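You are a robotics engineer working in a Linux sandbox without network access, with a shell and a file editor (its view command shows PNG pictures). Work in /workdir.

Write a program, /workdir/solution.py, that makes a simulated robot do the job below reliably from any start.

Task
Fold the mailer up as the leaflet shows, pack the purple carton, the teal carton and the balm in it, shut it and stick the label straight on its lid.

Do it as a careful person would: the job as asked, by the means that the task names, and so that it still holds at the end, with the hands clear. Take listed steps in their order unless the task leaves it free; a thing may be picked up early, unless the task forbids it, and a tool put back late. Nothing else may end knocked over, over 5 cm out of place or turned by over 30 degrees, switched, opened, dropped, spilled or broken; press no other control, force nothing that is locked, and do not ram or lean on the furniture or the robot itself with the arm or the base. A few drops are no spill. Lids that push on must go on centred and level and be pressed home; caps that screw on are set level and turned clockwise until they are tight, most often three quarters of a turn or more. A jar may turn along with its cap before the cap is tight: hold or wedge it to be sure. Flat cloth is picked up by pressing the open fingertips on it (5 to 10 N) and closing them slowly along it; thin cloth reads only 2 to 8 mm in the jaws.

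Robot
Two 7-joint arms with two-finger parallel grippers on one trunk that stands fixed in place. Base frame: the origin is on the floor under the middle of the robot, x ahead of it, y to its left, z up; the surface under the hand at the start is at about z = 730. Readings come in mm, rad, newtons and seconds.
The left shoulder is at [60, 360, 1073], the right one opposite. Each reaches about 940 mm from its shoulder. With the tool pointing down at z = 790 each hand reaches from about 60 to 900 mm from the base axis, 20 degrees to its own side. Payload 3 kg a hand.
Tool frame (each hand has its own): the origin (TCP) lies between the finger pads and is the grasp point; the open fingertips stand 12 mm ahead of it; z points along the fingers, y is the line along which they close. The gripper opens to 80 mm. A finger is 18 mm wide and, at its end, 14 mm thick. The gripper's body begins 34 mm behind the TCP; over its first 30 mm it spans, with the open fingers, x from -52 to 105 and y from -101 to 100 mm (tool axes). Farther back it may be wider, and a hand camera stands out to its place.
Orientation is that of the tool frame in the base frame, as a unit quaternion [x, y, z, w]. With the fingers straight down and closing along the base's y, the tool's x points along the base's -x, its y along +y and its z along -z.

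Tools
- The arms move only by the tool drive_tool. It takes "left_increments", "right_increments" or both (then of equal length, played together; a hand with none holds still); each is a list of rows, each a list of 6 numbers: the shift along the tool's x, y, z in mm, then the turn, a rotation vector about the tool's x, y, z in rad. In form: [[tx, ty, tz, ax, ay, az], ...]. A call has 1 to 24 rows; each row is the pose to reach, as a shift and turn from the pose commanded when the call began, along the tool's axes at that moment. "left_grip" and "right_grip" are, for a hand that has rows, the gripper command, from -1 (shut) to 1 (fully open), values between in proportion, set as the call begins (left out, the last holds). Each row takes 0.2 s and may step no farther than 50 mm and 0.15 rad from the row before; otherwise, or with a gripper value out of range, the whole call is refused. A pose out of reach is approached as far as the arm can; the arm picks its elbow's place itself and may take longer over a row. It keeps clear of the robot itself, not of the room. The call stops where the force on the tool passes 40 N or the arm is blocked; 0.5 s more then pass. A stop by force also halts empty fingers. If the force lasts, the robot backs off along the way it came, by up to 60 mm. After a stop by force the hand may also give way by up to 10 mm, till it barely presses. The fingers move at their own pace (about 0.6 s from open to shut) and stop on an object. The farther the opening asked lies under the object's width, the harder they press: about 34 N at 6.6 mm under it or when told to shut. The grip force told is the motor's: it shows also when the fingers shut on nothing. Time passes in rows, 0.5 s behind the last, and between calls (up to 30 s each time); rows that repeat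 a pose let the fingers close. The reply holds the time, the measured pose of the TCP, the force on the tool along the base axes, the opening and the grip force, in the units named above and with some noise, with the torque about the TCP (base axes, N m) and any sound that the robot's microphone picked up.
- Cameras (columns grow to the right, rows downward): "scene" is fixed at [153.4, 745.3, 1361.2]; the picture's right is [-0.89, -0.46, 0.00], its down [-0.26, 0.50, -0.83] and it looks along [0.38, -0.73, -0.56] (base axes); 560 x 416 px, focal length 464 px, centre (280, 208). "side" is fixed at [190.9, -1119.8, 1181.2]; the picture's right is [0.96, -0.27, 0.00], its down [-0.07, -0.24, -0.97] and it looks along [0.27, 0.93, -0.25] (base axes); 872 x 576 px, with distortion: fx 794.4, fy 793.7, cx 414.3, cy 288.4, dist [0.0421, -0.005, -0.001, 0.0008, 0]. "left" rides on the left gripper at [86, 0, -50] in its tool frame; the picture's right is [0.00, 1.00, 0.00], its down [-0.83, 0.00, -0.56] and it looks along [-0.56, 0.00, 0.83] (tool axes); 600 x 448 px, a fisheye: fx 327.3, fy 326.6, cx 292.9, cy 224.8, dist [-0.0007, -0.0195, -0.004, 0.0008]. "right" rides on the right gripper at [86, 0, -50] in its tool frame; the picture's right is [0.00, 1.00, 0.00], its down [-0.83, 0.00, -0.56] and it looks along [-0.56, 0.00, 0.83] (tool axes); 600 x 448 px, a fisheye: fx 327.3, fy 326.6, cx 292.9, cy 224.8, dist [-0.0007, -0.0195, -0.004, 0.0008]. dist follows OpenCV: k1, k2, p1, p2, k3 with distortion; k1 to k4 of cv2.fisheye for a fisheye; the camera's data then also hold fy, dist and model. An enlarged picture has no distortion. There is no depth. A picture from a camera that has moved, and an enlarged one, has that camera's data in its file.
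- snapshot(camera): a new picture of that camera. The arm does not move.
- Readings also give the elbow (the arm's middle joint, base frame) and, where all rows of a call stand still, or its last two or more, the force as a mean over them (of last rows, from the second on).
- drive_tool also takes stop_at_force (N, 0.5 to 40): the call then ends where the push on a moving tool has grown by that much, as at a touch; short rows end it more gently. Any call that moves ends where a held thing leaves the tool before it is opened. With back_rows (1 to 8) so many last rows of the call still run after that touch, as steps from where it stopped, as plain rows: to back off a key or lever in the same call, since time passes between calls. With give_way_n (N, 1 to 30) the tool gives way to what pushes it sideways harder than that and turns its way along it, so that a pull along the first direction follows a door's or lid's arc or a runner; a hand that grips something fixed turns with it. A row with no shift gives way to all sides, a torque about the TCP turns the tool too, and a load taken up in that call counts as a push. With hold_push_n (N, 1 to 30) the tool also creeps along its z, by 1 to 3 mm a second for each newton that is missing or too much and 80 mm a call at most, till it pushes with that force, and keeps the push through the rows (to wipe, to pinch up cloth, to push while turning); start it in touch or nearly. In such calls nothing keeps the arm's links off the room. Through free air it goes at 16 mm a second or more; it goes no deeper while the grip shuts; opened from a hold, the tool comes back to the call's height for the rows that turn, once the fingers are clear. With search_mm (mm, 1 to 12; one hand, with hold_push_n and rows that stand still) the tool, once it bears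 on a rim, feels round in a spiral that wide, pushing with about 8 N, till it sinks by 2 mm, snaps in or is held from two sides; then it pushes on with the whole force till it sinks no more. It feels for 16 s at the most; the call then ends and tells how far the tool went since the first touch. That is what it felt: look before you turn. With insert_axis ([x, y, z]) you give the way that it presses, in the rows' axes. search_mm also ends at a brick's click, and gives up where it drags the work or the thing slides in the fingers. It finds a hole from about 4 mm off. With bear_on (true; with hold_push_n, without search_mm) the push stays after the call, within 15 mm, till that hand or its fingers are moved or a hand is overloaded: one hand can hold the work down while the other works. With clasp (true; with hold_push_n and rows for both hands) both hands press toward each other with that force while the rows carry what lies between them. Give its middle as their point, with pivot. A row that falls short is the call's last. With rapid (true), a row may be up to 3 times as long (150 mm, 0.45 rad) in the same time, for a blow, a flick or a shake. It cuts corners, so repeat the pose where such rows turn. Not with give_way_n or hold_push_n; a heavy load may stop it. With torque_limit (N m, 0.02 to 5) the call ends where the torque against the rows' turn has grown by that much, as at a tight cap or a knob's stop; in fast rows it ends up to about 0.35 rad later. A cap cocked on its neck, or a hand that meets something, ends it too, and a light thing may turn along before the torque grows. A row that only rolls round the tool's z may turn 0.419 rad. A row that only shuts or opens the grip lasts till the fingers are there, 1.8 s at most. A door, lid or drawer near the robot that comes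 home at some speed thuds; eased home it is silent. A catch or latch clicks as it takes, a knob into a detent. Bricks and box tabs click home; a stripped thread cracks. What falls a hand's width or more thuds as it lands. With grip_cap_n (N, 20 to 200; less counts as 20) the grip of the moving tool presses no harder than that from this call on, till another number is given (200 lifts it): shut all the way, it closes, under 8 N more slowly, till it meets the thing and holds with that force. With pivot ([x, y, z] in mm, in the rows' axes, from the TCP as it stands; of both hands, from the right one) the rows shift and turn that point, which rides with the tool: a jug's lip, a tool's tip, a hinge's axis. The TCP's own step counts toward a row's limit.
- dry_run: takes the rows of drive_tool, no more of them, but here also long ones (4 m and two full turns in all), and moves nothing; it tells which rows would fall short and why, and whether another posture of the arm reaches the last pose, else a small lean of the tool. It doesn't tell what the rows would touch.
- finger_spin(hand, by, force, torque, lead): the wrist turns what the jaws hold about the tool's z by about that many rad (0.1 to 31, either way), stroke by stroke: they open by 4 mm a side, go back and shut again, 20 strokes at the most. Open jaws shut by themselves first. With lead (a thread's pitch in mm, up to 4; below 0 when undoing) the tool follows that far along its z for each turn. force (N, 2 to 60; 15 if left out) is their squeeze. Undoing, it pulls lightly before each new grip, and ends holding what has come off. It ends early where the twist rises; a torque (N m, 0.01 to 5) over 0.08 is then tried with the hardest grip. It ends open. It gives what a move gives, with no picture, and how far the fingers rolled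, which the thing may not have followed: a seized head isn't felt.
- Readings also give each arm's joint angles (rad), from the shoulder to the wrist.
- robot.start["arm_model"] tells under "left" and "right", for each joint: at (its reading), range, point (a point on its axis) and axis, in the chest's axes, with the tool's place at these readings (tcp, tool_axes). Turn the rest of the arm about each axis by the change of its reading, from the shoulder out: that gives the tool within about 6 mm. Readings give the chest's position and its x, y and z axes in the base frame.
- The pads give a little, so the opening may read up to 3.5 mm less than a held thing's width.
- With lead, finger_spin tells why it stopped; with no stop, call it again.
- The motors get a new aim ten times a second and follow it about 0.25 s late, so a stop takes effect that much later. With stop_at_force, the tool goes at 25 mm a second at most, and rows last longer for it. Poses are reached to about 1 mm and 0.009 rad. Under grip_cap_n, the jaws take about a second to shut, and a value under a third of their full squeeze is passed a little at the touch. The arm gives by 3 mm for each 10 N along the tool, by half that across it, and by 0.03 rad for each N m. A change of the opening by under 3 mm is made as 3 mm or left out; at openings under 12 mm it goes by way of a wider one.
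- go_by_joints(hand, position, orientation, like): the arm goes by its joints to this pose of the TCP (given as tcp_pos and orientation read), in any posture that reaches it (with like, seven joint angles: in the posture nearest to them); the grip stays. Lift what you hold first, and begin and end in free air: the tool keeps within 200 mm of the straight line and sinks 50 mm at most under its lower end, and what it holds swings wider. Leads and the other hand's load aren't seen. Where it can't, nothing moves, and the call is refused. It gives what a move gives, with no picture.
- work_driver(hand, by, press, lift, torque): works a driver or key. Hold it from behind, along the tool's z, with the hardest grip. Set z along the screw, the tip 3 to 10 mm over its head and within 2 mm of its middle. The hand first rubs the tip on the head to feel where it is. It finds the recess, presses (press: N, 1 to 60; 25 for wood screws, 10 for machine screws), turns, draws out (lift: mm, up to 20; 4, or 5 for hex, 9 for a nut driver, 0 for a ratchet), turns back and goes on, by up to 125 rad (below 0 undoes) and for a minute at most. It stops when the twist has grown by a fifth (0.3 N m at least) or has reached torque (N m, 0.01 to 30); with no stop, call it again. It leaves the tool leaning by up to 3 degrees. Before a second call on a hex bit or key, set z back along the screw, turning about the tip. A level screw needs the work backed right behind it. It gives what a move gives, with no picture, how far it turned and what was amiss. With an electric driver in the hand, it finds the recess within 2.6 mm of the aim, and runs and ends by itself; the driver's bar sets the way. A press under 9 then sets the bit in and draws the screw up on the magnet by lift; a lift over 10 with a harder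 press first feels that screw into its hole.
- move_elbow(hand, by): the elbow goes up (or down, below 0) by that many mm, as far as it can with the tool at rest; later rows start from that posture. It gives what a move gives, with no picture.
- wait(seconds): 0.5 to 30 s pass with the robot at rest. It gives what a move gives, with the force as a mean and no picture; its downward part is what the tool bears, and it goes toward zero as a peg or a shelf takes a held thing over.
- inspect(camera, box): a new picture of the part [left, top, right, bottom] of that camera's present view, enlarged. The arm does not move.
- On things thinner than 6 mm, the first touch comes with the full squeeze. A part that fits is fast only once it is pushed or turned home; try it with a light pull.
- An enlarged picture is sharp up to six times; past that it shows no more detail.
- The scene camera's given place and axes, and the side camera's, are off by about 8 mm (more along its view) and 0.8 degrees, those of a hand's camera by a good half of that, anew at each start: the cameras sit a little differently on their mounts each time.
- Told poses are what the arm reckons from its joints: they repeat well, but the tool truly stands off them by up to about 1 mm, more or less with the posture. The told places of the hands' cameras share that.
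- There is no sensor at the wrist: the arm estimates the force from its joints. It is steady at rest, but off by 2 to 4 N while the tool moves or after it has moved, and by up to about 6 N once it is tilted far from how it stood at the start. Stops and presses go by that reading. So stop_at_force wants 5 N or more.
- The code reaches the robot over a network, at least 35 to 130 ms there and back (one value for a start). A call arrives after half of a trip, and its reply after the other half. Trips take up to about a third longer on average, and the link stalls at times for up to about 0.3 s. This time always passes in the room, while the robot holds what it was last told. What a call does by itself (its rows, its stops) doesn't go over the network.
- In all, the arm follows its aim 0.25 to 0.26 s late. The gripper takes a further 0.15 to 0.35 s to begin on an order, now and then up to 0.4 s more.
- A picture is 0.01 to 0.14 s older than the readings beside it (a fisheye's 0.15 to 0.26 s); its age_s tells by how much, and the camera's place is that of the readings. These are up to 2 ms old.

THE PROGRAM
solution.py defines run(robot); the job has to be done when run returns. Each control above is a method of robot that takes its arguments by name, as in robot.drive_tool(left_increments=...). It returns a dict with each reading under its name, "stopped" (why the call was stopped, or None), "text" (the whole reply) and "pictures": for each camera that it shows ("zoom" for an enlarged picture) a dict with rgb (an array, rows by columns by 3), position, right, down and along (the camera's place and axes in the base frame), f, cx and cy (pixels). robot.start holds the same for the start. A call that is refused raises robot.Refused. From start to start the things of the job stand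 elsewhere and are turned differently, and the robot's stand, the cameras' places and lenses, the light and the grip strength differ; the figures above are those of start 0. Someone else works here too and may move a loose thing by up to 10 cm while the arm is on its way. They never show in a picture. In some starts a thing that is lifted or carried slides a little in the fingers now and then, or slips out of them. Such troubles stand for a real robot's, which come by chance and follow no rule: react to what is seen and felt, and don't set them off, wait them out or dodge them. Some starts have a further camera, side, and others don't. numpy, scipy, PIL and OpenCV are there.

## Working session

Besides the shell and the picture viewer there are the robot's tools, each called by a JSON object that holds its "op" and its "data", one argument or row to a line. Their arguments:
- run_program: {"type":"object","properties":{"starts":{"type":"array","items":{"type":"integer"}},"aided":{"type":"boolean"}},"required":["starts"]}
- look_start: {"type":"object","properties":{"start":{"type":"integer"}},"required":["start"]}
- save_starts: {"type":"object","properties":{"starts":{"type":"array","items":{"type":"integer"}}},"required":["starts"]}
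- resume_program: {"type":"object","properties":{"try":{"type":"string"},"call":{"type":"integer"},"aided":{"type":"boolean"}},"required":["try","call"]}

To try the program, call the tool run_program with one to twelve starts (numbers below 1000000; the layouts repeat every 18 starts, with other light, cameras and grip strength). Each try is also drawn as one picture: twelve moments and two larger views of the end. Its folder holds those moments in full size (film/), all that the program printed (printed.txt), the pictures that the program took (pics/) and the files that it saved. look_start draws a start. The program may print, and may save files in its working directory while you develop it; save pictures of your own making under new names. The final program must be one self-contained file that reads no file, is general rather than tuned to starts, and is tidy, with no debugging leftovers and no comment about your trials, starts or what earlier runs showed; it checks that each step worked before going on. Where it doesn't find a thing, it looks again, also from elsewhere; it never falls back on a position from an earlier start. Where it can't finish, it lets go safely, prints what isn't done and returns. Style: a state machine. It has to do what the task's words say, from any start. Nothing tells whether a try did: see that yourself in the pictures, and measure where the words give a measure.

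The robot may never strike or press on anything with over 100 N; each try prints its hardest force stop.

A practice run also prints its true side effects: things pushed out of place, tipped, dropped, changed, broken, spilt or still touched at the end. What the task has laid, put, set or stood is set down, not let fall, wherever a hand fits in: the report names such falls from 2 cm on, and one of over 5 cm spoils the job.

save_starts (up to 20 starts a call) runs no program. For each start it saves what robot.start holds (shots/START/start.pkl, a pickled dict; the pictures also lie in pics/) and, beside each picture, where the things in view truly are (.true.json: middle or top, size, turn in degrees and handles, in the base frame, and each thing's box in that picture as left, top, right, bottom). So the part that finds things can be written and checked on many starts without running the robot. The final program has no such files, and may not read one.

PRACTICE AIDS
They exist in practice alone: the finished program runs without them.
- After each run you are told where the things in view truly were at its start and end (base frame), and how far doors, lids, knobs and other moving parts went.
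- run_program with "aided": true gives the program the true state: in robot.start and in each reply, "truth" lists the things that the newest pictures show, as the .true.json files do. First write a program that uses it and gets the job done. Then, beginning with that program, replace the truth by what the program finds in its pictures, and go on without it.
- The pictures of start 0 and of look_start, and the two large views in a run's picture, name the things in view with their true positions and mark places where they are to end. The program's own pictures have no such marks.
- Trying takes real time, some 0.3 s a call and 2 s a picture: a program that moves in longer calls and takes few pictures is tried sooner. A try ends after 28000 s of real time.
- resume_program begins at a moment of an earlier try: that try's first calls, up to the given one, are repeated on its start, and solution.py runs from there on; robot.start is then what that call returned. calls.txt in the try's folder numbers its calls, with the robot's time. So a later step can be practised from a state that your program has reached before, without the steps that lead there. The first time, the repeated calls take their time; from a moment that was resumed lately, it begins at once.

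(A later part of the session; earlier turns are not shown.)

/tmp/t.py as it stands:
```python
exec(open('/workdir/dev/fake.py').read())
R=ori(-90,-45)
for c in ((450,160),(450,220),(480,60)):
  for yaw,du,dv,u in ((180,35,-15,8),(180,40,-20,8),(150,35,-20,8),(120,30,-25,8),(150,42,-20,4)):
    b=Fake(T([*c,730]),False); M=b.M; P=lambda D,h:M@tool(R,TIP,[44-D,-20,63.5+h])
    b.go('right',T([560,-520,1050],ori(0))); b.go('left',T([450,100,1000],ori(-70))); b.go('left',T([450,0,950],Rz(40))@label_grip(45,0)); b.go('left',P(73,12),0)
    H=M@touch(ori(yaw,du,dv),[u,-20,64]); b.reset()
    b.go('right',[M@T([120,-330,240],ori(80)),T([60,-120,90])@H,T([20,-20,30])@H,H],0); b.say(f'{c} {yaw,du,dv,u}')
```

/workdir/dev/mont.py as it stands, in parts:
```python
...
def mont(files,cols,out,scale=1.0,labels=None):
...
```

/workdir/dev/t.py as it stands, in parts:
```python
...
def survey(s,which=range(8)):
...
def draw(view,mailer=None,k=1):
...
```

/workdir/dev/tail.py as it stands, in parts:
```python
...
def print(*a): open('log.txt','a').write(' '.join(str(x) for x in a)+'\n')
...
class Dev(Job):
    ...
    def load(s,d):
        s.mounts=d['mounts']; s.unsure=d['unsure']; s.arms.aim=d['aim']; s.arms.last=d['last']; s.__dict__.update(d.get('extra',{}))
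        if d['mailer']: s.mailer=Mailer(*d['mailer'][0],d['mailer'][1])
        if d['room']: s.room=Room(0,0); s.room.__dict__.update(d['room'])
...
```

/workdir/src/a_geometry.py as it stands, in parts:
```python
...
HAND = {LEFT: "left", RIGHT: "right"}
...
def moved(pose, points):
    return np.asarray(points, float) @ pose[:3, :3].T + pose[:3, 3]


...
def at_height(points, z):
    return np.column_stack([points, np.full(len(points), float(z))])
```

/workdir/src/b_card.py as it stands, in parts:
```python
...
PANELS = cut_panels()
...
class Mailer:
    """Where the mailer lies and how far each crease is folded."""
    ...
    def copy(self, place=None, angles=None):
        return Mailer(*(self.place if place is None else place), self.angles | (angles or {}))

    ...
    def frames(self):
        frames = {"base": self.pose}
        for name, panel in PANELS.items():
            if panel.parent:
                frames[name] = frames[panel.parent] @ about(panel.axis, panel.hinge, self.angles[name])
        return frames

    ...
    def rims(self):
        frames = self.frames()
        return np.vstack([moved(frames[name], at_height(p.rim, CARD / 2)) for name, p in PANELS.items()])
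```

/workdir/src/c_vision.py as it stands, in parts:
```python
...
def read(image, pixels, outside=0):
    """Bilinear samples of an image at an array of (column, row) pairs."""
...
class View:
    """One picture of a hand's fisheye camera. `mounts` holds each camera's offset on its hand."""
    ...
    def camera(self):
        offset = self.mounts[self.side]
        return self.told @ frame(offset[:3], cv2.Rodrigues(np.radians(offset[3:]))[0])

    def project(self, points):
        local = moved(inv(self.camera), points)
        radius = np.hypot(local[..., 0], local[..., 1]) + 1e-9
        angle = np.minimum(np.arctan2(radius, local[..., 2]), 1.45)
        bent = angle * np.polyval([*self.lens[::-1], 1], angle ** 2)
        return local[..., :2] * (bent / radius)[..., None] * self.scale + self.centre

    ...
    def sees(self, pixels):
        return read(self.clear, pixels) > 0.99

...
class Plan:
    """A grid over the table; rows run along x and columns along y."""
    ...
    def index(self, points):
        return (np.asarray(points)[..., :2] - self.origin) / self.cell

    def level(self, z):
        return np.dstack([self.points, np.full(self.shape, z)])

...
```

```bash
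cd /workdir && cat dev/t.py dev/mont.py; ls runs/078_start0/pics | tail -32 | tr '\n' ' '; sed -n '/^331/,/^368/p' runs/078_start0/moves.txt; awk '$1>331 && $1<368' runs/078_start0/moves.txt | cut -c1-150
```

```text
import glob,pickle,sys,time
sys.path.insert(0,'/workdir/dev')
for _f in sorted(glob.glob('/workdir/src/*.py')): exec(compile(open(_f).read(),_f,'exec'))
from mont import mont
np.set_printoptions(suppress=True,linewidth=200,precision=1)
def survey(s,which=range(8)):
    D=pickle.load(open(f'/workdir/data/s{s}.pkl','rb')); mounts={1:np.zeros(6),-1:np.zeros(6)}
    V=[]
    for i in which:
        d=D[i]; side=1 if d['hand']=='left' else -1; o=D[i^1]
        V.append(View(d['pic'],side,{side:(d['pose'],80),-side:(o['pose'],80)},mounts))
    tr={}
    for d in D: tr.update(d['truth'])
    return V,tr
def draw(view,mailer=None,k=1):
    im=np.clip(view.rgb[:,:,::-1],0,255).astype(np.uint8).copy()
    im[view.clear<.5]//=2
    im[(view.clear<.5),0]+=40
    im=cv2.resize(im,None,fx=k,fy=k,interpolation=cv2.INTER_CUBIC)
    if mailer:
        names,points,normals,offset,found=rim_matches(view,mailer,2)
        for p,f in zip(view.project(points),found):
            cv2.circle(im,tuple(int(x) for x in (p+.5)*k),1,(0,255,0) if f else (255,0,0),-1)
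    return im
import cv2,numpy as np,sys
def mont(files,cols,out,scale=1.0,labels=None):
    ims=[cv2.imread(f) if isinstance(f,str) else f for f in files]
    h=max(i.shape[0] for i in ims);w=max(i.shape[1] for i in ims)
    rows=(len(ims)+cols-1)//cols
    M=np.zeros((rows*h,cols*w,3),np.uint8)
    for k,i in enumerate(ims):
        y,x=k//cols*h,k%cols*w
        M[y:y+i.shape[0],x:x+i.shape[1]]=i
        if labels: cv2.putText(M,str(labels[k]),(x+5,y+20),0,0.6,(0,255,255),2)
    if scale!=1: M=cv2.resize(M,None,fx=scale,fy=scale,interpolation=cv2.INTER_AREA if scale<1 else cv2.INTER_CUBIC)
    cv2.imwrite(out,M)
if __name__=='__main__':
    mont(sys.argv[4:],int(sys.argv[2]),sys.argv[1],float(sys.argv[3]),[f.split('/')[-1][:-4] if 'shots' not in f else f.split('/')[1] for f in sys.argv[4:]])
435_left.json 435_left.png 436_right.json 436_right.png 440_right.json 440_right.png 443_right.json 443_right.png 446_right.json 446_right.png 447_scene.json 447_scene.png 448_side.json 448_side.png 451_left.json 451_left.png 452_right.json 452_right.png 456_right.json 456_right.png 459_right.json 459_right.png 462_right.json 462_right.png 463_scene.json 463_scene.png 464_side.json 464_side.png 465_scene.json 465_scene.png 466_side.json 466_side.png 332 537 stand_by 90  L[19 436 308] F[0 0 0] w79.8
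333 540 find_good 453  R[183 -308 278] F[1 0 2] w80.1
334 541 pictures 63 
336 545 pack 475  R[317 -254 123] F[-1 -2 1] w41.1
337 546 pictures 63 
339 547 pack 482  R[319 -255 48] F[1 -1 1] w41.1
340 548 pack 483  R[318 -256 23] F[0 0 0] w41.1
341 550 pack 484  R[318 -256 22] F[0 0 0] w26.0
342 554 pack 487  R[3 43 115] F[-1 -2 1] w26.0
343 555 pack 489  R[4 44 54] F[-2 -1 0] w26.0
344 556 pack 490  R[3 43 24] F[0 0 0] w26.0
345 558 pack 491  R[3 43 24] F[0 0 0] w33.0
346 560 pack 492  R[3 44 195] F[-1 0 0] w33.0
347 561 pack 493  R[3 44 195] F[-1 0 0] w80.1
348 562 pictures 63 
350 565 find_good 453  R[183 -309 278] F[-1 0 2] w80.1
351 566 pictures 63 
353 570 pack 475  R[303 -311 122] F[0 0 0] w41.1
354 571 pictures 63 
356 572 pack 482  R[303 -311 47] F[-1 0 0] w41.1
357 574 pack 483  R[304 -311 23] F[-1 1 2] w41.1
358 575 pack 484  R[304 -311 23] F[-1 2 2] w26.0
359 580 pack 487  R[3 1 115] F[0 0 0] w26.0
360 581 pack 489  R[3 1 55] F[-1 0 0] w26.0
361 582 pack 490  R[3 1 24] F[0 0 1] w26.0
362 583 pack 491  R[3 1 24] F[0 0 1] w33.0
363 585 pack 492  R[3 1 194] F[1 1 0] w33.0
364 586 pack 493  R[3 1 194] F[1 1 1] w79.6
365 587 pictures 63 
```

```bash
cd /workdir && grep "see\|shot" runs/078_start6/log.txt | cut -c1-150| sed -n 8,22p; awk '$1>=206 && $1<230' runs/078_start6/moves.txt | cut -c1-150; awk '$1>=333 && $1<352' runs/078_start14/moves.txt | cut -c1-250; head -30 runs/078_start14/log.txt | cut -c1-150
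```

```text
   see 127 [463.8 144.5 -0.0] s0.95 d0.4 err[-1.2 -0.5 -0.0]
   see 157 [462.8 144.7 -0.1] s0.97 d0.3 err[-1.2 0.7 -0.1] rfe=82/81 rbe=80/81
   see 187 [462.0 144.3 -0.1] s0.97 d0.4 err[-1.0 0.3 -0.1] lfe=81/80 lbe=81/82
   see 206 [463.4 143.9 -0.1] s0.96 d0.4 err[-1.6 -0.1 -0.1] ro=39/40
   shot 213
   see 221 [463.6 144.3 -0.2] s0.97 d0.3 err[-1.4 0.3 -0.2]
   shot 228
   see 236 [463.6 144.0 -0.2] s0.98 d0.3 err[-1.4 -0.0 -0.2]
   see 255 [463.0 143.8 0.1] s0.96 d0.4 err[-1.0 -0.2 0.1] lo=39/38
   see 291 [458.0 143.4 0.3] s0.92 d0.4 err[-1.0 -0.6 0.3] ro=91/90 rt=85/90 ri=95/90
   see 320 [454.8 143.2 0.3] s0.96 d0.4 err[-1.2 0.2 0.3] lo=91/90 lt=85/90 li=95
   see 333 [436.2 104.9 -0.1] s0.95 d0.4 err[-0.8 -0.1 -0.1]
   shot 353
   see 359 [436.4 107.4 1.0] s0.96 d0.5 err[-0.6 -0.6 -0.0]
   shot 371
207 344 stand_by 90  R[18 -703 309] F[1 0 -1] w79.9
208 348 crease_side 364  L[-62 -45 107] F[-2 1 1] w39.6
209 349 pictures 63 
214 351 release 39  L[-63 -45 107] F[-3 1 0] w47.5
215 352 release 41  L[-66 -45 208] F[-2 0 0] w47.5
216 353 withdraw 78  L[-66 -45 209] F[-2 0 0] w47.5
217 354 withdraw 79  L[40 200 261] F[0 0 1] w47.5
218 359 withdraw 84  L[40 200 260] F[-2 1 0] w79.6 R[41 -202 260] F[1 -1 -2] w79.9
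219 360 pictures 63 
222 364 stand_by 90  R[19 -704 308] F[0 -1 -1] w79.9
223 368 crease_side 364  L[-62 -45 107] F[-2 0 0] w39.6
224 369 pictures 63 
229 370 release 39  L[-62 -45 107] F[-2 0 0] w47.5
334 554 stand_by 90  L[26 391 300] F[1 -1 -3] w80.1
335 557 find_good 453  R[186 -310 265] F[-1 1 0] w80.1
336 558 pictures 63 
338 564 pack 475  R[244 -225 109] F[0 0 1] w40.9
339 565 pictures 63 
341 566 pack 482  R[238 -226 34] F[-1 -1 1] w40.9
342 567 pack 483  R[238 -226 9] F[0 -1 2] w40.9
343 568 pack 484  R[238 -226 9] F[1 0 2] w26.6
344 570 pack 487  R[239 -226 98] F[1 -1 0] w2.5 stopped in row 4 (right hand): the held thing left the tool; the commanded pose is now the measured one
347 571 release 39  R[239 -226 98] F[1 -1 0] w30.0
348 573 release 41  R[240 -226 208] F[1 -2 1] w30.0
349 576 withdraw 84  L[39 200 260] F[0 3 0] w80.1 R[40 -200 260] F[2 -1 0] w80.1
350 578 pictures 63 
[0 0s/0] survey
   edge 246.6 label [331.7 -55.3 -10.2] blank [461.1 297.6 38.4] [461.0, 299.0, 732.0] 38.0 [-5.0 3.3 -1.3 0.0 0.2 0.0] [-0.4 1.6 3.2 0.2 -0.2 -0.1]
[16 15s/16] slide_to_edge
   see 29 [417.6 277.8 16.3] s0.99 d0.3 err[-1.4 0.8 0.3]
   see 41 [362.4 257.0 2.7] s0.94 d0.3 err[-0.6 2.0 -0.3]
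   see 53 [357.4 255.7 0.7] s0.94 d0.3 err[-0.6 1.7 -0.3]
[53 63s/93] fold_front
   see 70 [357.1 255.7 1.4] s0.95 d0.3 err[-0.9 1.7 -0.6] F=84
[70 94s/130] make_room lid fold_wings
   see 83 [463.8 234.8 -0.2] s0.94 d0.3 err[-1.2 1.8 -0.2]
[83 110s/151] fold_wings
   see 95 [463.1 234.9 -0.2] s0.95 d0.3 err[-0.9 0.9 -0.2] lw=9 rw=7
   see 108 [463.4 234.2 0.1] s0.96 d0.3 err[-0.6 1.2 0.1] lw=95 rw=95
[108 149s/192] fold_back
   see 127 [461.9 234.2 0.1] s0.95 d0.3 err[-1.1 1.2 0.1] B=71 L=-89
[127 187s/247] make_room sides fold_ears -1
   see 140 [483.9 254.9 -0.2] s0.94 d0.3 err[-1.1 0.9 -0.2]
   see 153 [494.2 255.2 -0.1] s0.92 d0.3 err[-0.8 1.2 -0.1]
   see 166 [484.1 254.5 -0.4] s0.93 d0.3 err[-0.9 1.5 -0.4]
[166 231s/307] fold_ears -1
   see 196 [482.7 254.0 -0.5] s0.90 d0.3 err[-1.3 1.0 -0.5] rfe=81/80 rbe=81/82
[196 291s/414] fold_ears 1
   see 226 [482.1 254.7 -0.5] s0.90 d0.3 err[-0.9 1.7 -0.5] lfe=81/81 lbe=80/81
[226 354s/544] crease_side -1
   see 243 [482.0 254.9 -0.6] s0.95 d0.3 err[-1.0 0.9 -0.6] ro=39/39
[243 391s/598] crease_side 1
   see 260 [482.3 254.5 -0.9] s0.98 d0.4 err[-0.7 0.5 0.1] lo=42/41
[260 429s/654] make_room sides roll_side -1
[260 429s/654] roll_side -1
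   ! 284 seat 438 heard: click, click
```

```bash
cd /workdir && awk '$1>=279 && $1<=292 || $1>=308 && $1<=333' runs/078_start14/moves.txt | cut -c1-190; echo; awk '$1>=245 && $1<=270' runs/078_start0/moves.txt | cut -c1-190; sed -n 284,285p runs/078_start14/calls.txt | cut -c1-400
```

```text
279 466 roll_side 407  R[0 -87 31] F[1 1 4] w31.1
280 468 roll_side 407  R[0 -92 27] F[2 3 1] w23.5
281 469 seat 430  R[1 -94 28] F[1 2 3] w17.4
282 471 seat 434  R[1 -96 29] F[-2 -2 6] w9.2
283 473 seat 435  R[0 -95 28] F[-3 -4 9] w9.2
284 476 seat 438  R[2 -94 23] F[-3 -6 24] w9.5 heard: click, click
285 478 seat 442  R[2 -94 23] F[2 -3 24] w9.5
286 479 step_aside 419  L[110 88 94] F[1 2 0] w29.7
287 482 step_aside 421  L[121 256 243] F[-1 0 0] w29.7
288 484 seat 445  R[2 -95 22] F[2 0 0] w26.3
289 485 seat 446  R[0 -95 88] F[1 -1 -1] w26.3
290 489 withdraw 84  L[37 200 261] F[0 1 -1] w79.5 R[44 -200 248] F[1 0 0] w79.8
291 490 pictures 63 
308 517 roll_side 407  L[0 87 31] F[0 -1 2] w31.6
309 518 roll_side 407  L[0 92 28] F[0 -1 2] w23.0
310 520 seat 430  L[1 94 28] F[1 -2 3] w19.3
311 522 seat 434  L[1 95 29] F[0 0 6] w9.5
312 524 seat 435  L[0 95 27] F[-2 2 8] w9.5
313 527 seat 438  L[1 95 21] F[-2 2 25] w9.5 heard: click, click
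314 528 seat 442  L[1 95 21] F[-2 0 20] w9.5
315 530 seat 445  L[1 95 21] F[0 0 0] w26.3
316 531 seat 446  L[0 95 92] F[-1 0 0] w26.3
317 534 withdraw 84  L[38 199 252] F[2 2 1] w80.1 R[45 -200 249] F[0 -1 0] w79.8
318 535 pictures 63 
321 538 make_room 237  R[-63 -32 99] F[1 0 1] w44.0
322 540 pictures 63 
325 542 make_room 238  R[-63 -32 29] F[2 -1 1] w44.0
326 543 make_room 239  R[-63 -33 29] F[2 -1 1] w2.8
327 546 make_room 240  R[-75 -121 29] F[2 0 0] w2.8
328 547 make_room 242  R[-64 -33 29] F[2 0 1] w29.7
329 548 make_room 242  R[-64 -33 109] F[1 0 0] w29.7
330 550 withdraw 84  L[42 200 251] F[0 3 -1] w80.1 R[41 -200 249] F[1 0 0] w80.1
331 552 pictures 63 

245 416 roll_side 407  R[0 -91 26] F[0 3 0] w22.9
246 417 seat 430  R[0 -94 28] F[-2 0 2] w14.6
247 419 seat 434  R[1 -95 29] F[-1 -1 7] w9.1
248 420 seat 435  R[0 -94 28] F[-4 -2 10] w9.4
249 424 seat 438  R[1 -94 23] F[-4 -4 24] w9.4 heard: click, click
250 425 seat 442  R[1 -94 23] F[-1 -4 26] w9.4
251 426 step_aside 419  L[111 87 92] F[1 1 0] w29.9
252 428 step_aside 421  L[121 257 243] F[0 0 0] w29.9
253 430 seat 445  R[2 -94 22] F[1 0 -1] w26.5
254 431 seat 446  R[-1 -95 89] F[-2 0 -1] w26.5
255 432 withdraw 78  L[122 257 242] F[0 0 0] w29.9
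256 434 withdraw 79  L[42 200 259] F[1 1 2] w29.9
257 437 withdraw 84  L[42 200 260] F[1 2 0] w79.6 R[39 -201 248] F[1 1 1] w80.1
258 438 pictures 63 
261 443 roll_side 392  L[0 229 147] F[1 1 0] w0.0 R[-62 -66 98] F[0 -1 0] w43.9
262 444 pictures 63 
265 447 roll_side 393  L[0 228 67] F[1 1 1] w0.0 R[-63 -66 29] F[0 1 0] w43.9
266 449 roll_side 394  R[-63 -66 29] F[-1 -2 3] w2.9
267 450 roll_side 395  R[-63 -66 29] F[-2 -3 8] w2.9
268 452 roll_side 397  L[2 201 86] F[-1 2 0] w0.8 stopped in row 7 (left hand): the force on the tool passed its limit at 40 N (the readings are from after the stop); the commanded pose is n
269 453 roll_side 397  R[-62 -67 35] F[-3 -3 -4] w2.9
270 454 roll_side 397  L[1 190 89] F[-2 1 0] w0.0
284 476.4 s drive_tool
285 477.7 s drive_tool
```

```bash
cd /workdir && cat >> dev/t.py <<'EOF'
import json,os
from PIL import Image
def picfiles(run):
    return sorted(glob.glob(f'/workdir/runs/{run}/pics/*.png'),key=lambda f:int(os.path.basename(f).split('_')[0]))
def looks(run): return sorted(int(f.split('_')[-1][:-4]) for f in glob.glob(f'/workdir/runs/{run}/look_*.pkl'))
def loadlook(run,n,mounts=None):
    d=pickle.load(open(f'/workdir/runs/{run}/look_{n}.pkl','rb')); V=[]
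    for s in d['sides']:
        best=None
        for f in glob.glob(f'/workdir/runs/{run}/pics/*_{HAND[s]}.json'):
            j=json.load(open(f)); k=int(os.path.basename(f).split('_')[0])
            e=np.linalg.norm(np.array(j['position'])-moved(d['hands'][s][0],[86,0,-50]))
            if e<3 and k>=n-3 and (best is None or abs(k-n*1.1)<abs(best[0]-n*1.1)): best=(k,f,j)
        k,f,j=best; j['rgb']=np.array(Image.open(f[:-4]+'png').convert('RGB'))
        V.append(View(j,s,d['hands'],mounts or d['mounts'])); V[-1].file=f
    return V,d
EOF
cat runs/078_start0/pics/436_right.json | head -c 600; echo; ls runs/078_start0/pics | grep png | tr '\n' ' ' | head -c 1500; echo; grep -n snapshot runs/078_start0/calls.txt | head -30 | tr '\n' ';'
```

```text
{"position": [484.8, -151.5, 1052.3], "right": [-0.9843, 0.1765, 0.001], "down": [0.1464, 0.8133, 0.5632], "along": [0.0986, 0.5545, -0.8263], "f": 327.3, "cx": 292.9, "cy": 224.8, "fy": 326.6, "dist": [-0.0007, -0.0195, -0.004, 0.0008], "model": "fisheye", "age_s": 0.175}
000_left.png 000_right.png 000_scene.png 000_side.png 003_left.png 004_right.png 008_left.png 009_right.png 012_left.png 013_right.png 017_left.png 018_right.png 022_left.png 023_right.png 031_left.png 032_right.png 036_left.png 037_right.png 045_left.png 046_right.png 050_left.png 051_right.png 067_left.png 068_right.png 072_left.png 073_right.png 083_left.png 084_right.png 088_left.png 089_right.png 098_left.png 099_right.png 103_left.png 104_right.png 114_left.png 115_right.png 119_left.png 120_right.png 137_left.png 138_right.png 141_left.png 142_right.png 151_left.png 152_right.png 155_left.png 156_right.png 186_left.png 187_right.png 190_left.png 191_right.png 220_left.png 221_right.png 225_left.png 226_right.png 241_left.png 242_right.png 246_left.png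 247_right.png 262_left.png 263_right.png 266_left.png 267_right.png 299_left.png 300_right.png 304_left.png 305_right.png 333_left.png 334_right.png 338_left.png 339_right.png 347_left.png 348_right.png 351_left.png 352_right.png 361_left.png 362_right.png 365_left.png 366_right.png 374_left.png 375_right.png 379_right.png 382_right.png 394_right.png 397_right.png 400_right.png 412_right.png 413_scene.png 414_side.png 419_left.png 420_right.png 424_right.png 427_right.png 430_right.png 431_scene.png 432_side.png 435_left.png 436_right.png 440_right.png 443_right.png 446_right.png 447_scene.png 448_side.png 451_left.png 452_right.png 456_right.png 459_right.png 462_right.png 463_scene.png 464_side.png 465_scene.png 466_sid
3:3 3.7 s snapshot;4:4 3.8 s snapshot;7:7 8.6 s snapshot;8:8 8.7 s snapshot;11:11 12.0 s snapshot;12:12 12.1 s snapshot;15:15 15.4 s snapshot;16:16 15.5 s snapshot;19:19 22.5 s snapshot;20:20 22.6 s snapshot;27:27 34.5 s snapshot;28:28 34.6 s snapshot;31:31 39.0 s snapshot;32:32 39.0 s snapshot;39:39 47.6 s snapshot;40:40 47.7 s snapshot;43:43 52.7 s snapshot;44:44 52.7 s snapshot;56:56 77.9 s snapshot;57:57 78.0 s snapshot;60:60 82.8 s snapshot;61:61 82.9 s snapshot;69:69 93.4 s snapshot;70:70 93.5 s snapshot;73:73 99.7 s snapshot;74:74 99.8 s snapshot;81:81 111.9 s snapshot;82:82 112.0 s snapshot;85:85 117.4 s snapshot;86:86 117.5 s snapshot;
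```

```bash
cd /workdir && python - <<'EOF'
s=open('dev/t.py').read()
i=s.index('def loadlook')
s=s[:i]+'''def picmap(run):
    calls=[int(l.split()[0]) for l in open(f'/workdir/runs/{run}/calls.txt') if 'snapshot' in l or 'inspect' in l]
    F=[f for f in picfiles(run) if not os.path.basename(f).startswith('000')]
    return dict(zip(calls[::-1],F[::-1]))
def loadlook(run,n,mounts=None):
    d=pickle.load(open(f'/workdir/runs/{run}/look_{n}.pkl','rb')); V=[]; P=picmap(run)
    for i,s in enumerate(d['sides']):
        f=P[n-len(d['sides'])+1+i]; j=json.load(open(f[:-3]+'json')); j['rgb']=np.array(Image.open(f).convert('RGB'))
        V.append(View(j,s,d['hands'],mounts or d['mounts'])); V[-1].file=f
    return V,d
def mailer_of(d): return Mailer(*d['mailer'][0],d['mailer'][1])
'''
open('dev/t.py','w').write(s)
EOF
cat > /tmp/a.py <<'EOF'
exec(open('/workdir/dev/t.py').read())
ims=[]
for run,n in (('078_start0',349),('078_start0',366),('078_start6',351),('078_start14',404),('078_start6',211),('078_start6',226)):
    V,d=loadlook(run,n); 
    v=V[0]; ims.append(draw(v,mailer_of(d) if n<300 else None))
mont(ims,3,'/tmp/m.png',0.9)
EOF
python /tmp/a.py
```

```text
(no output)
```

View /tmp/m.png

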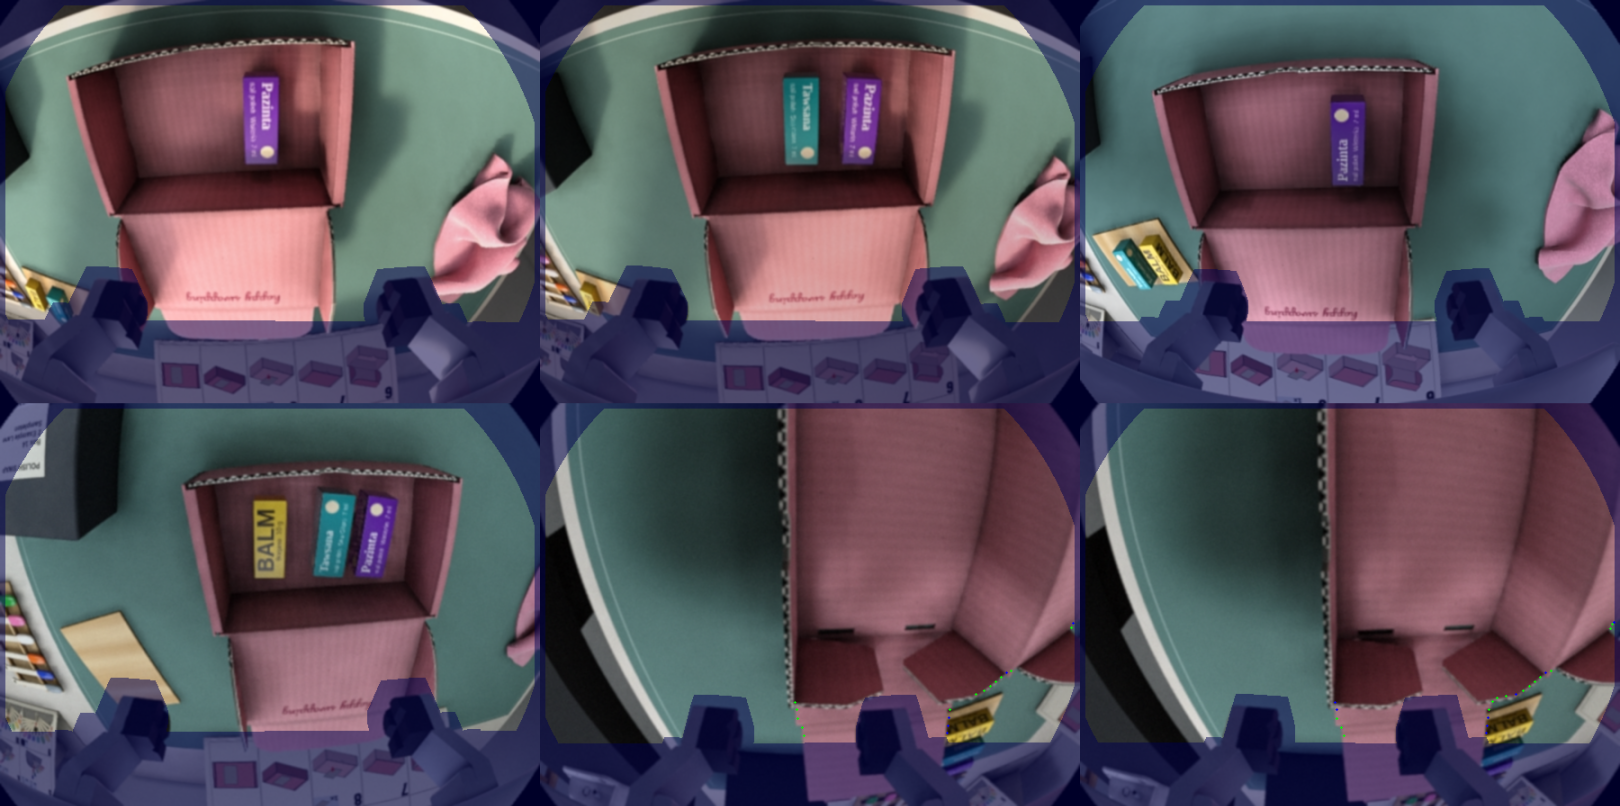

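View /workdir/runs/078_start4/film.png

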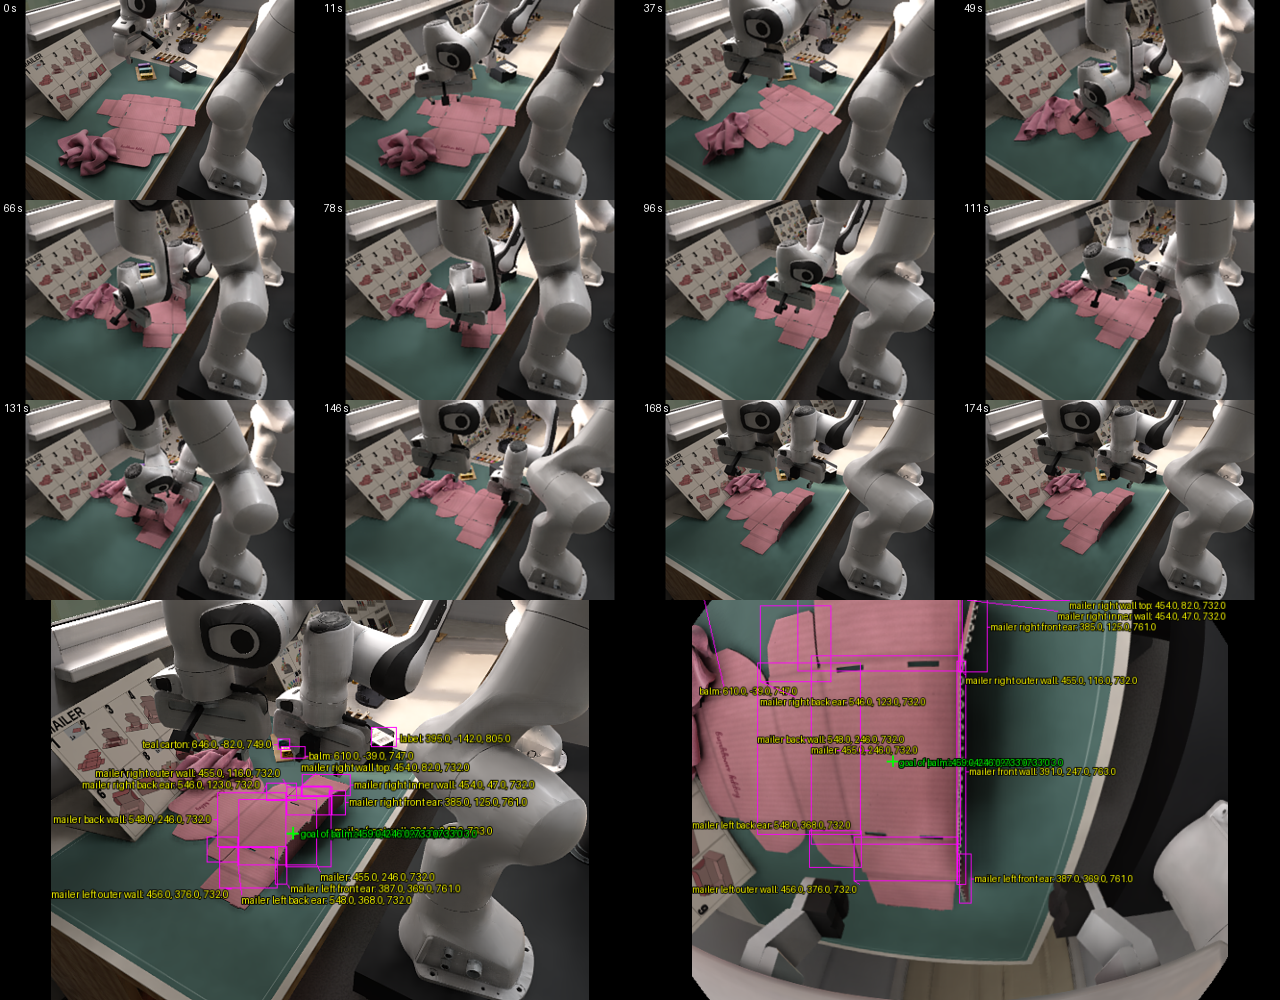

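```bash
cd /workdir && awk '$1>=98' runs/078_start4/moves.txt | cut -c1-130; cat > /tmp/a.py <<'EOF'
exec(open('/workdir/dev/t.py').read())
run='078_start4'
for n in looks(run):
    d=pickle.load(open(f'/workdir/runs/{run}/look_{n}.pkl','rb'))
    t=[v for k,v in d['truth'].items() if 'towel' in k]
    if t: print(n,t[0]['centre'],[c[:2] for c in np.array(t[0].get('own_corners',t[0].get('corners',[]))).astype(int).tolist()], d['mailer'] and d['mailer'][0])
print(t[0].keys())
EOF
python /tmp/a.py
```

```text
99 142 make_room 237  R[-64 -32 110] F[-1 -2 1] w44.0
100 143 pictures 63 
103 145 make_room 238  R[-64 -33 40] F[0 -1 2] w44.0
104 146 make_room 239  R[-64 -33 40] F[0 -1 2] w2.8
105 149 make_room 240  R[39 -20 40] F[-3 -1 2] w2.8
106 150 make_room 242  R[-64 -32 40] F[-2 -1 2] w29.8
107 151 make_room 242  R[-67 -33 120] F[-2 0 0] w29.8
108 153 withdraw 84  L[40 200 260] F[0 -1 0] w80.0 R[40 -200 260] F[-1 0 1] w80.0
109 154 pictures 63 
112 157 make_room 237  R[-65 -32 110] F[-1 -2 2] w44.0
113 158 pictures 63 
116 160 make_room 238  R[-64 -33 40] F[0 -1 1] w44.0
117 162 make_room 239  R[-64 -33 40] F[0 -1 1] w2.8
118 164 make_room 240  R[-66 42 40] F[0 -2 -1] w2.8
119 165 make_room 242  R[-65 -33 40] F[0 -1 -1] w29.8
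120 166 make_room 242  R[-67 -33 119] F[-2 -1 1] w29.8
121 168 withdraw 84  L[45 124 260] F[1 -1 0] w80.0 R[-68 -32 177] F[0 -1 1] w80.0 right hand out of reach, approached as far as th
124 168 release 39  R[-68 -33 177] F[0 -1 1] w80.0
125 169 release 41  R[-68 -33 177] F[0 -1 1] w80.0 right hand out of reach, approached as far as the arm can: row 1 (row 1: the ar
126 170 release 39  R[-68 -33 177] F[0 -1 1] w80.0
127 171 release 41  R[-68 -33 177] F[0 -1 1] w80.0 right hand out of reach, approached as far as the arm can: row 1 (row 1: the ar
128 172 release 39  R[-68 -33 177] F[0 -1 1] w80.0
129 172 release 41  R[-68 -33 177] F[0 -1 1] w80.0 right hand out of reach, approached as far as the arm can: row 1 (row 1: the ar
130 173 release 39  R[-68 -33 177] F[0 -1 1] w80.0
131 174 release 41  R[-68 -33 177] F[0 -1 1] w80.0 right hand out of reach, approached as far as the arm can: row 1 (row 1: the ar
12 [511.0, 536.0, 754.0] [[564, 623], [452, 549], [390, 489], [675, 544]] [451.1 218.  108.1]
16 [511.0, 536.0, 754.0] [[564, 623], [452, 549], [390, 489], [675, 544]] [451.1 218.  108.1]
29 [581.0, 469.0, 752.0] [[550, 622], [507, 487], [517, 419], [713, 527]] [420. 155.  72.]Traceback (most recent call last):
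  File "/tmp/a.py", line 7, in <module>
    print(t[0].keys())
          ~^^^
IndexError: list index out of range
```

```bash
cd /workdir && cat > /tmp/a.py <<'EOF'
exec(open('/workdir/dev/t.py').read())
run='078_start4'
ims=[]
for n in (12,16,20,29):
    V,d=loadlook(run,n); ims.append(cv2.imread(V[0].file))
mont(ims,2,'/tmp/m.png',1.4)
EOF
python /tmp/a.py; ls runs/078_start4/look*
```

```text
runs/078_start4/look_102.pkl
runs/078_start4/look_111.pkl
runs/078_start4/look_115.pkl
runs/078_start4/look_12.pkl
runs/078_start4/look_16.pkl
runs/078_start4/look_20.pkl
runs/078_start4/look_29.pkl
runs/078_start4/look_33.pkl
runs/078_start4/look_4.pkl
runs/078_start4/look_42.pkl
runs/078_start4/look_46.pkl
runs/078_start4/look_55.pkl
runs/078_start4/look_59.pkl
runs/078_start4/look_69.pkl
runs/078_start4/look_73.pkl
runs/078_start4/look_8.pkl
runs/078_start4/look_81.pkl
runs/078_start4/look_85.pkl
runs/078_start4/look_98.pkl
```

View /tmp/m.png

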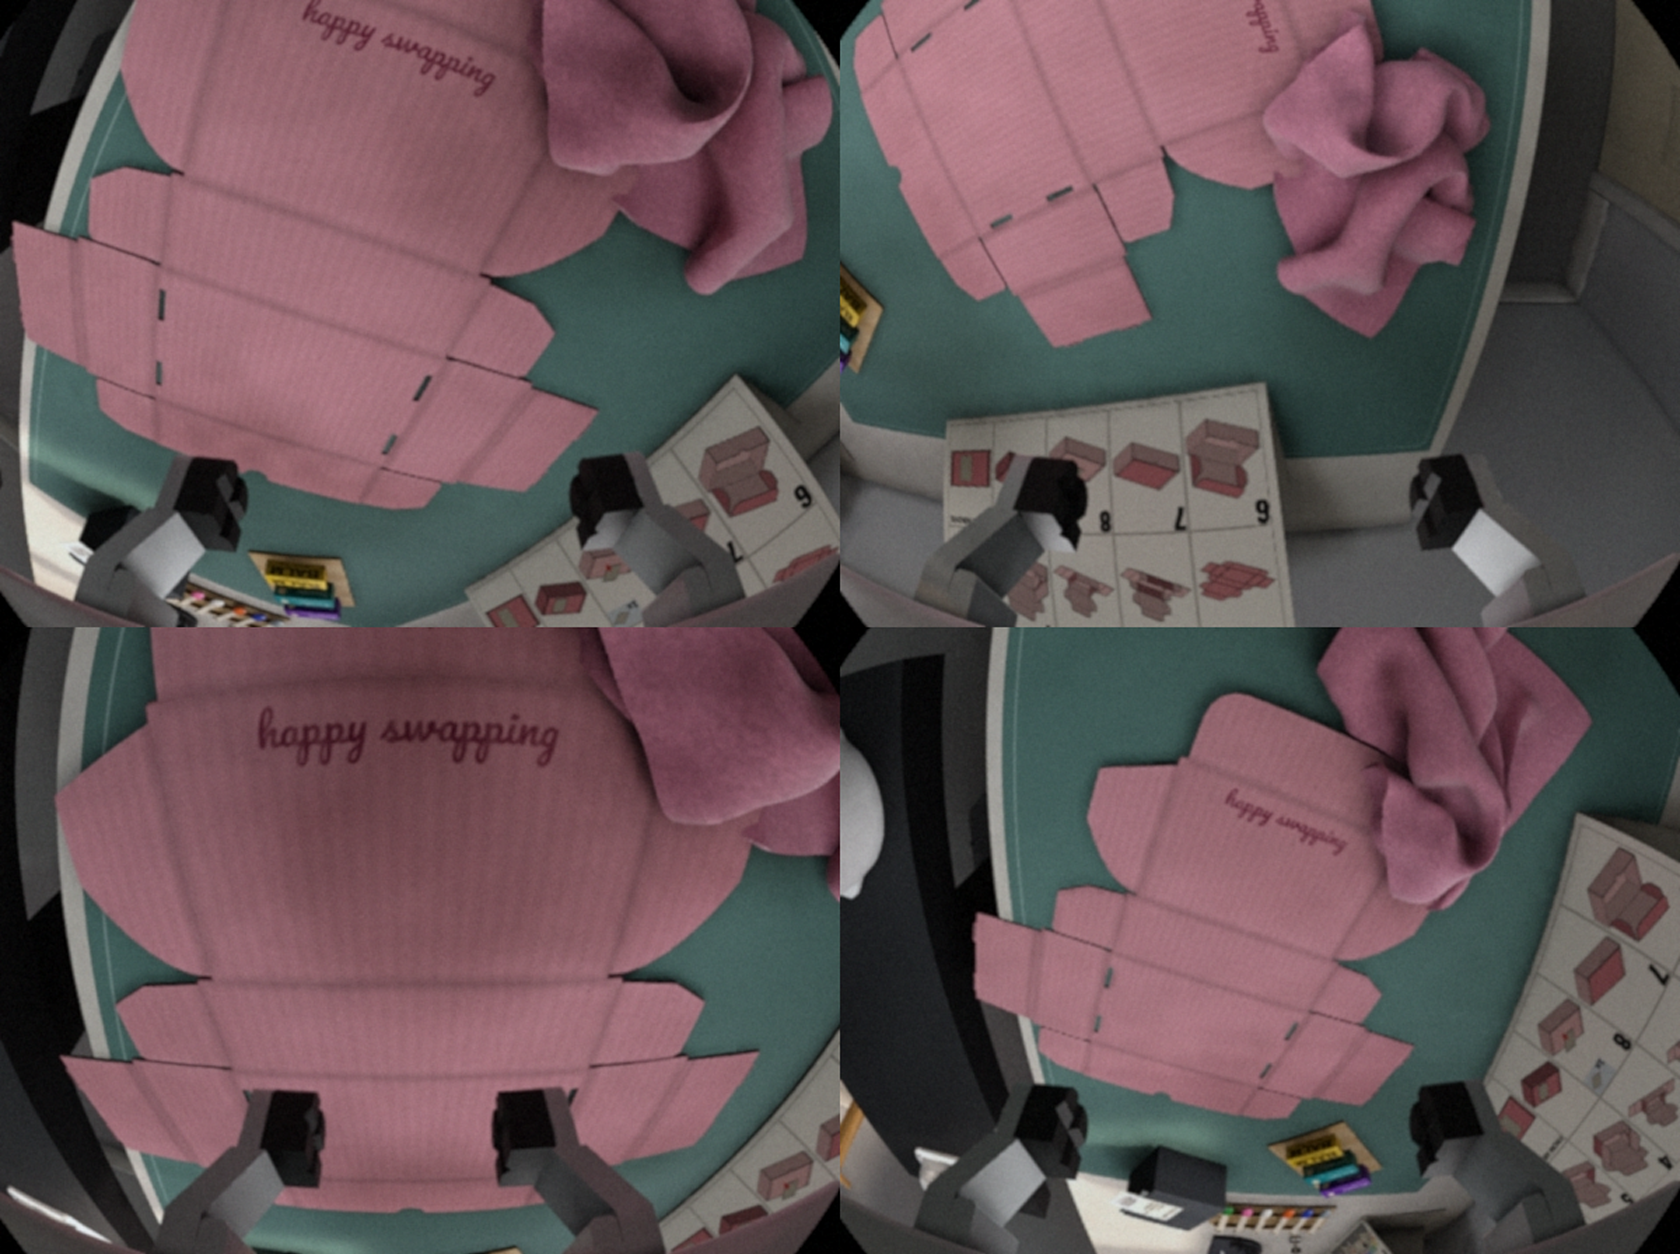

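```bash
cd /workdir && cat > /tmp/a.py <<'EOF'
exec(open('/workdir/dev/t.py').read())
ims=[];lab=[]
for s in range(18):
    V,tr=survey(s); t=tr['mailer']; m=Mailer(*t['centre'][:2],t['yaw']+90)
    tw=[v for k,v in tr.items() if 'towel' in k]
    if not tw: print(s,'no towel'); continue
    c=tw[0]['centre']; plan=Plan(c[0]-200,c[0]+200,c[1]-260,c[1]+140,1)
    best=max(V,key=lambda v:v.sees(v.project(plan.level(740)[::10,::10])).mean()/np.linalg.norm(v.camera[:2,3]-c[:2]+[0,60])**.5)
    im=read(best.rgb,best.project(plan.level(735)))[:,:,::-1].astype(np.uint8).copy()
    for name,pose in m.frames().items():
        cv2.polylines(im,[plan.index(moved(pose,at_height(PANELS[name].outline,0)))[:,::-1].astype(np.int32)],True,(0,255,255),1)
    d=np.linalg.norm(m.rims()[:,:2]-c[:2],axis=1).min(); print(s,c,round(d),m.place)
    if d<150: ims.append(im[::-1,::-1].copy()); lab.append(s)
mont(ims,4,'/tmp/m.png',1,lab)
EOF
python /tmp/a.py
```

```text
0 [608.0, 485.0, 753.0] 117 [529. 147. -16.]
1 [508.0, 385.0, 753.0] 78 [431.  87. -12.]
2 [608.0, 485.0, 753.0] 140 [456. 146.  -6.]
3 [616.0, 383.0, 753.0] 70 [537.  90.  -5.]
4 [511.0, 536.0, 754.0] 65 [452. 220. 108.]
5 [508.0, 435.0, 753.0] 91 [439. 159.  22.]
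6 [508.0, 485.0, 753.0] 132 [425. 130.  -5.]
7 [558.0, 485.0, 753.0] 147 [431. 128. -14.]
8 [558.0, 485.0, 753.0] 118 [404. 192.  11.]
9 no towel
10 no towel
11 [509.0, 485.0, 753.0] 49 [455. 212.  -8.]
12 no towel
13 no towel
14 no towel
15 [608.0, 435.0, 753.0] 124 [534. 110.  16.]
16 [658.0, 435.0, 753.0] 193 [541.  50.  14.]
17 no towel
```

View /tmp/m.png

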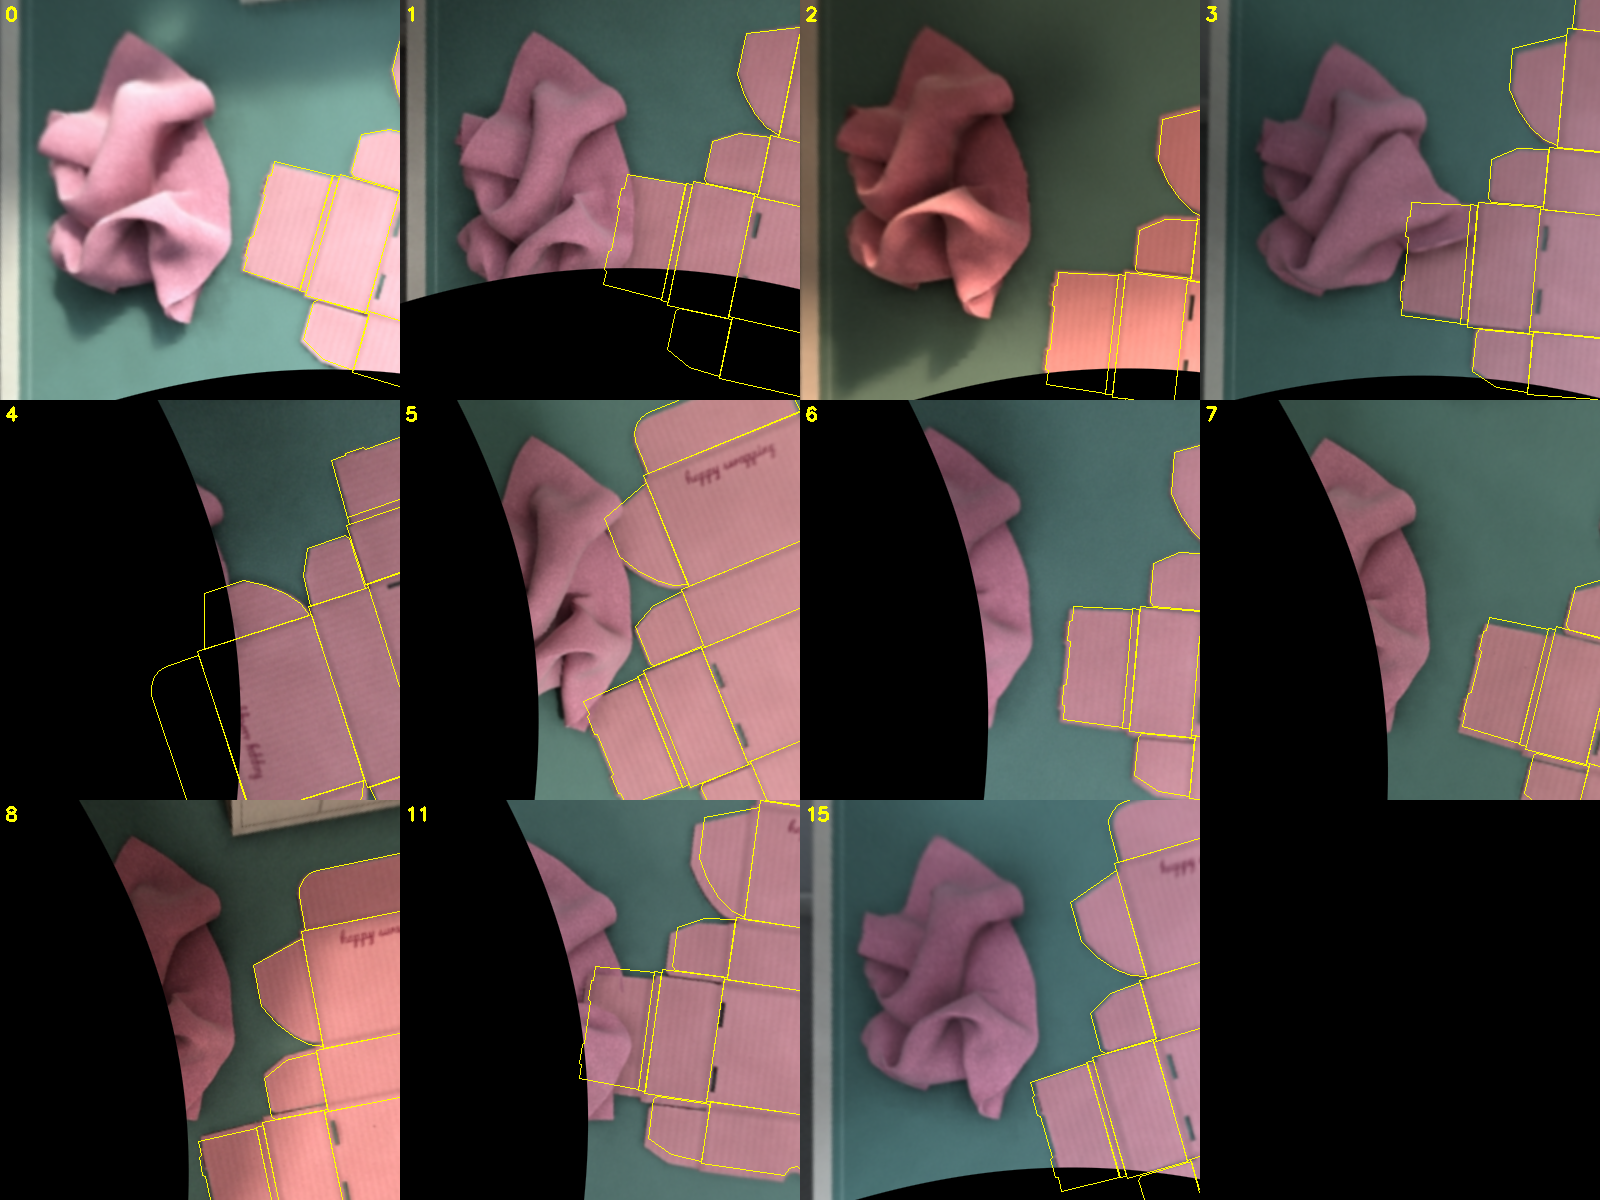

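```bash
cd /workdir && cat > /tmp/a.py <<'EOF'
exec(open('/workdir/dev/t.py').read())
ims=[];lab=[]
for s in (9,10,12,13,14,17):
    V,tr=survey(s); t=tr['mailer']; m=Mailer(*t['centre'][:2],t['yaw']+90)
    print(s,[k for k in tr if 'mailer' not in k and 'swatch' not in k])
    plan=Plan(150,950,-350,850,2.3)
    tot=np.zeros(plan.shape+(3,)); w=np.zeros(plan.shape)
    for v in V:
        px=v.project(plan.level(732)); k=v.sees(px)/np.linalg.norm(plan.level(732)-v.camera[:3,3],axis=2)**8*1e20
        tot+=read(v.rgb,px)*k[...,None]; w+=k
    im=(tot/np.maximum(w,1e-9)[...,None])[:,:,::-1].astype(np.uint8).copy()
    for name,pose in m.frames().items():
        cv2.polylines(im,[plan.index(moved(pose,at_height(PANELS[name].outline,0)))[:,::-1].astype(np.int32)],True,(0,255,255),1)
    ims.append(im[::-1,::-1].copy()); lab.append(s)
mont(ims,3,'/tmp/m.png',1,lab)
EOF
python /tmp/a.py
```

```text
9 ['purple carton', 'teal carton', 'balm', 'label', 'label feeder', 'goods board', 'stick rest']
10 ['purple carton', 'teal carton', 'balm', 'label', 'label feeder', 'goods board', 'stick rest']
12 ['purple carton', 'teal carton', 'balm', 'label', 'label feeder', 'goods board']
13 ['purple carton', 'teal carton', 'balm', 'label', 'goods board', 'label feeder', 'stick rest']
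14 ['purple carton', 'teal carton', 'balm', 'label', 'label feeder', 'stick rest', 'goods board']
17 ['purple carton', 'teal carton', 'balm', 'label', 'label feeder', 'goods board', 'stick rest']
```

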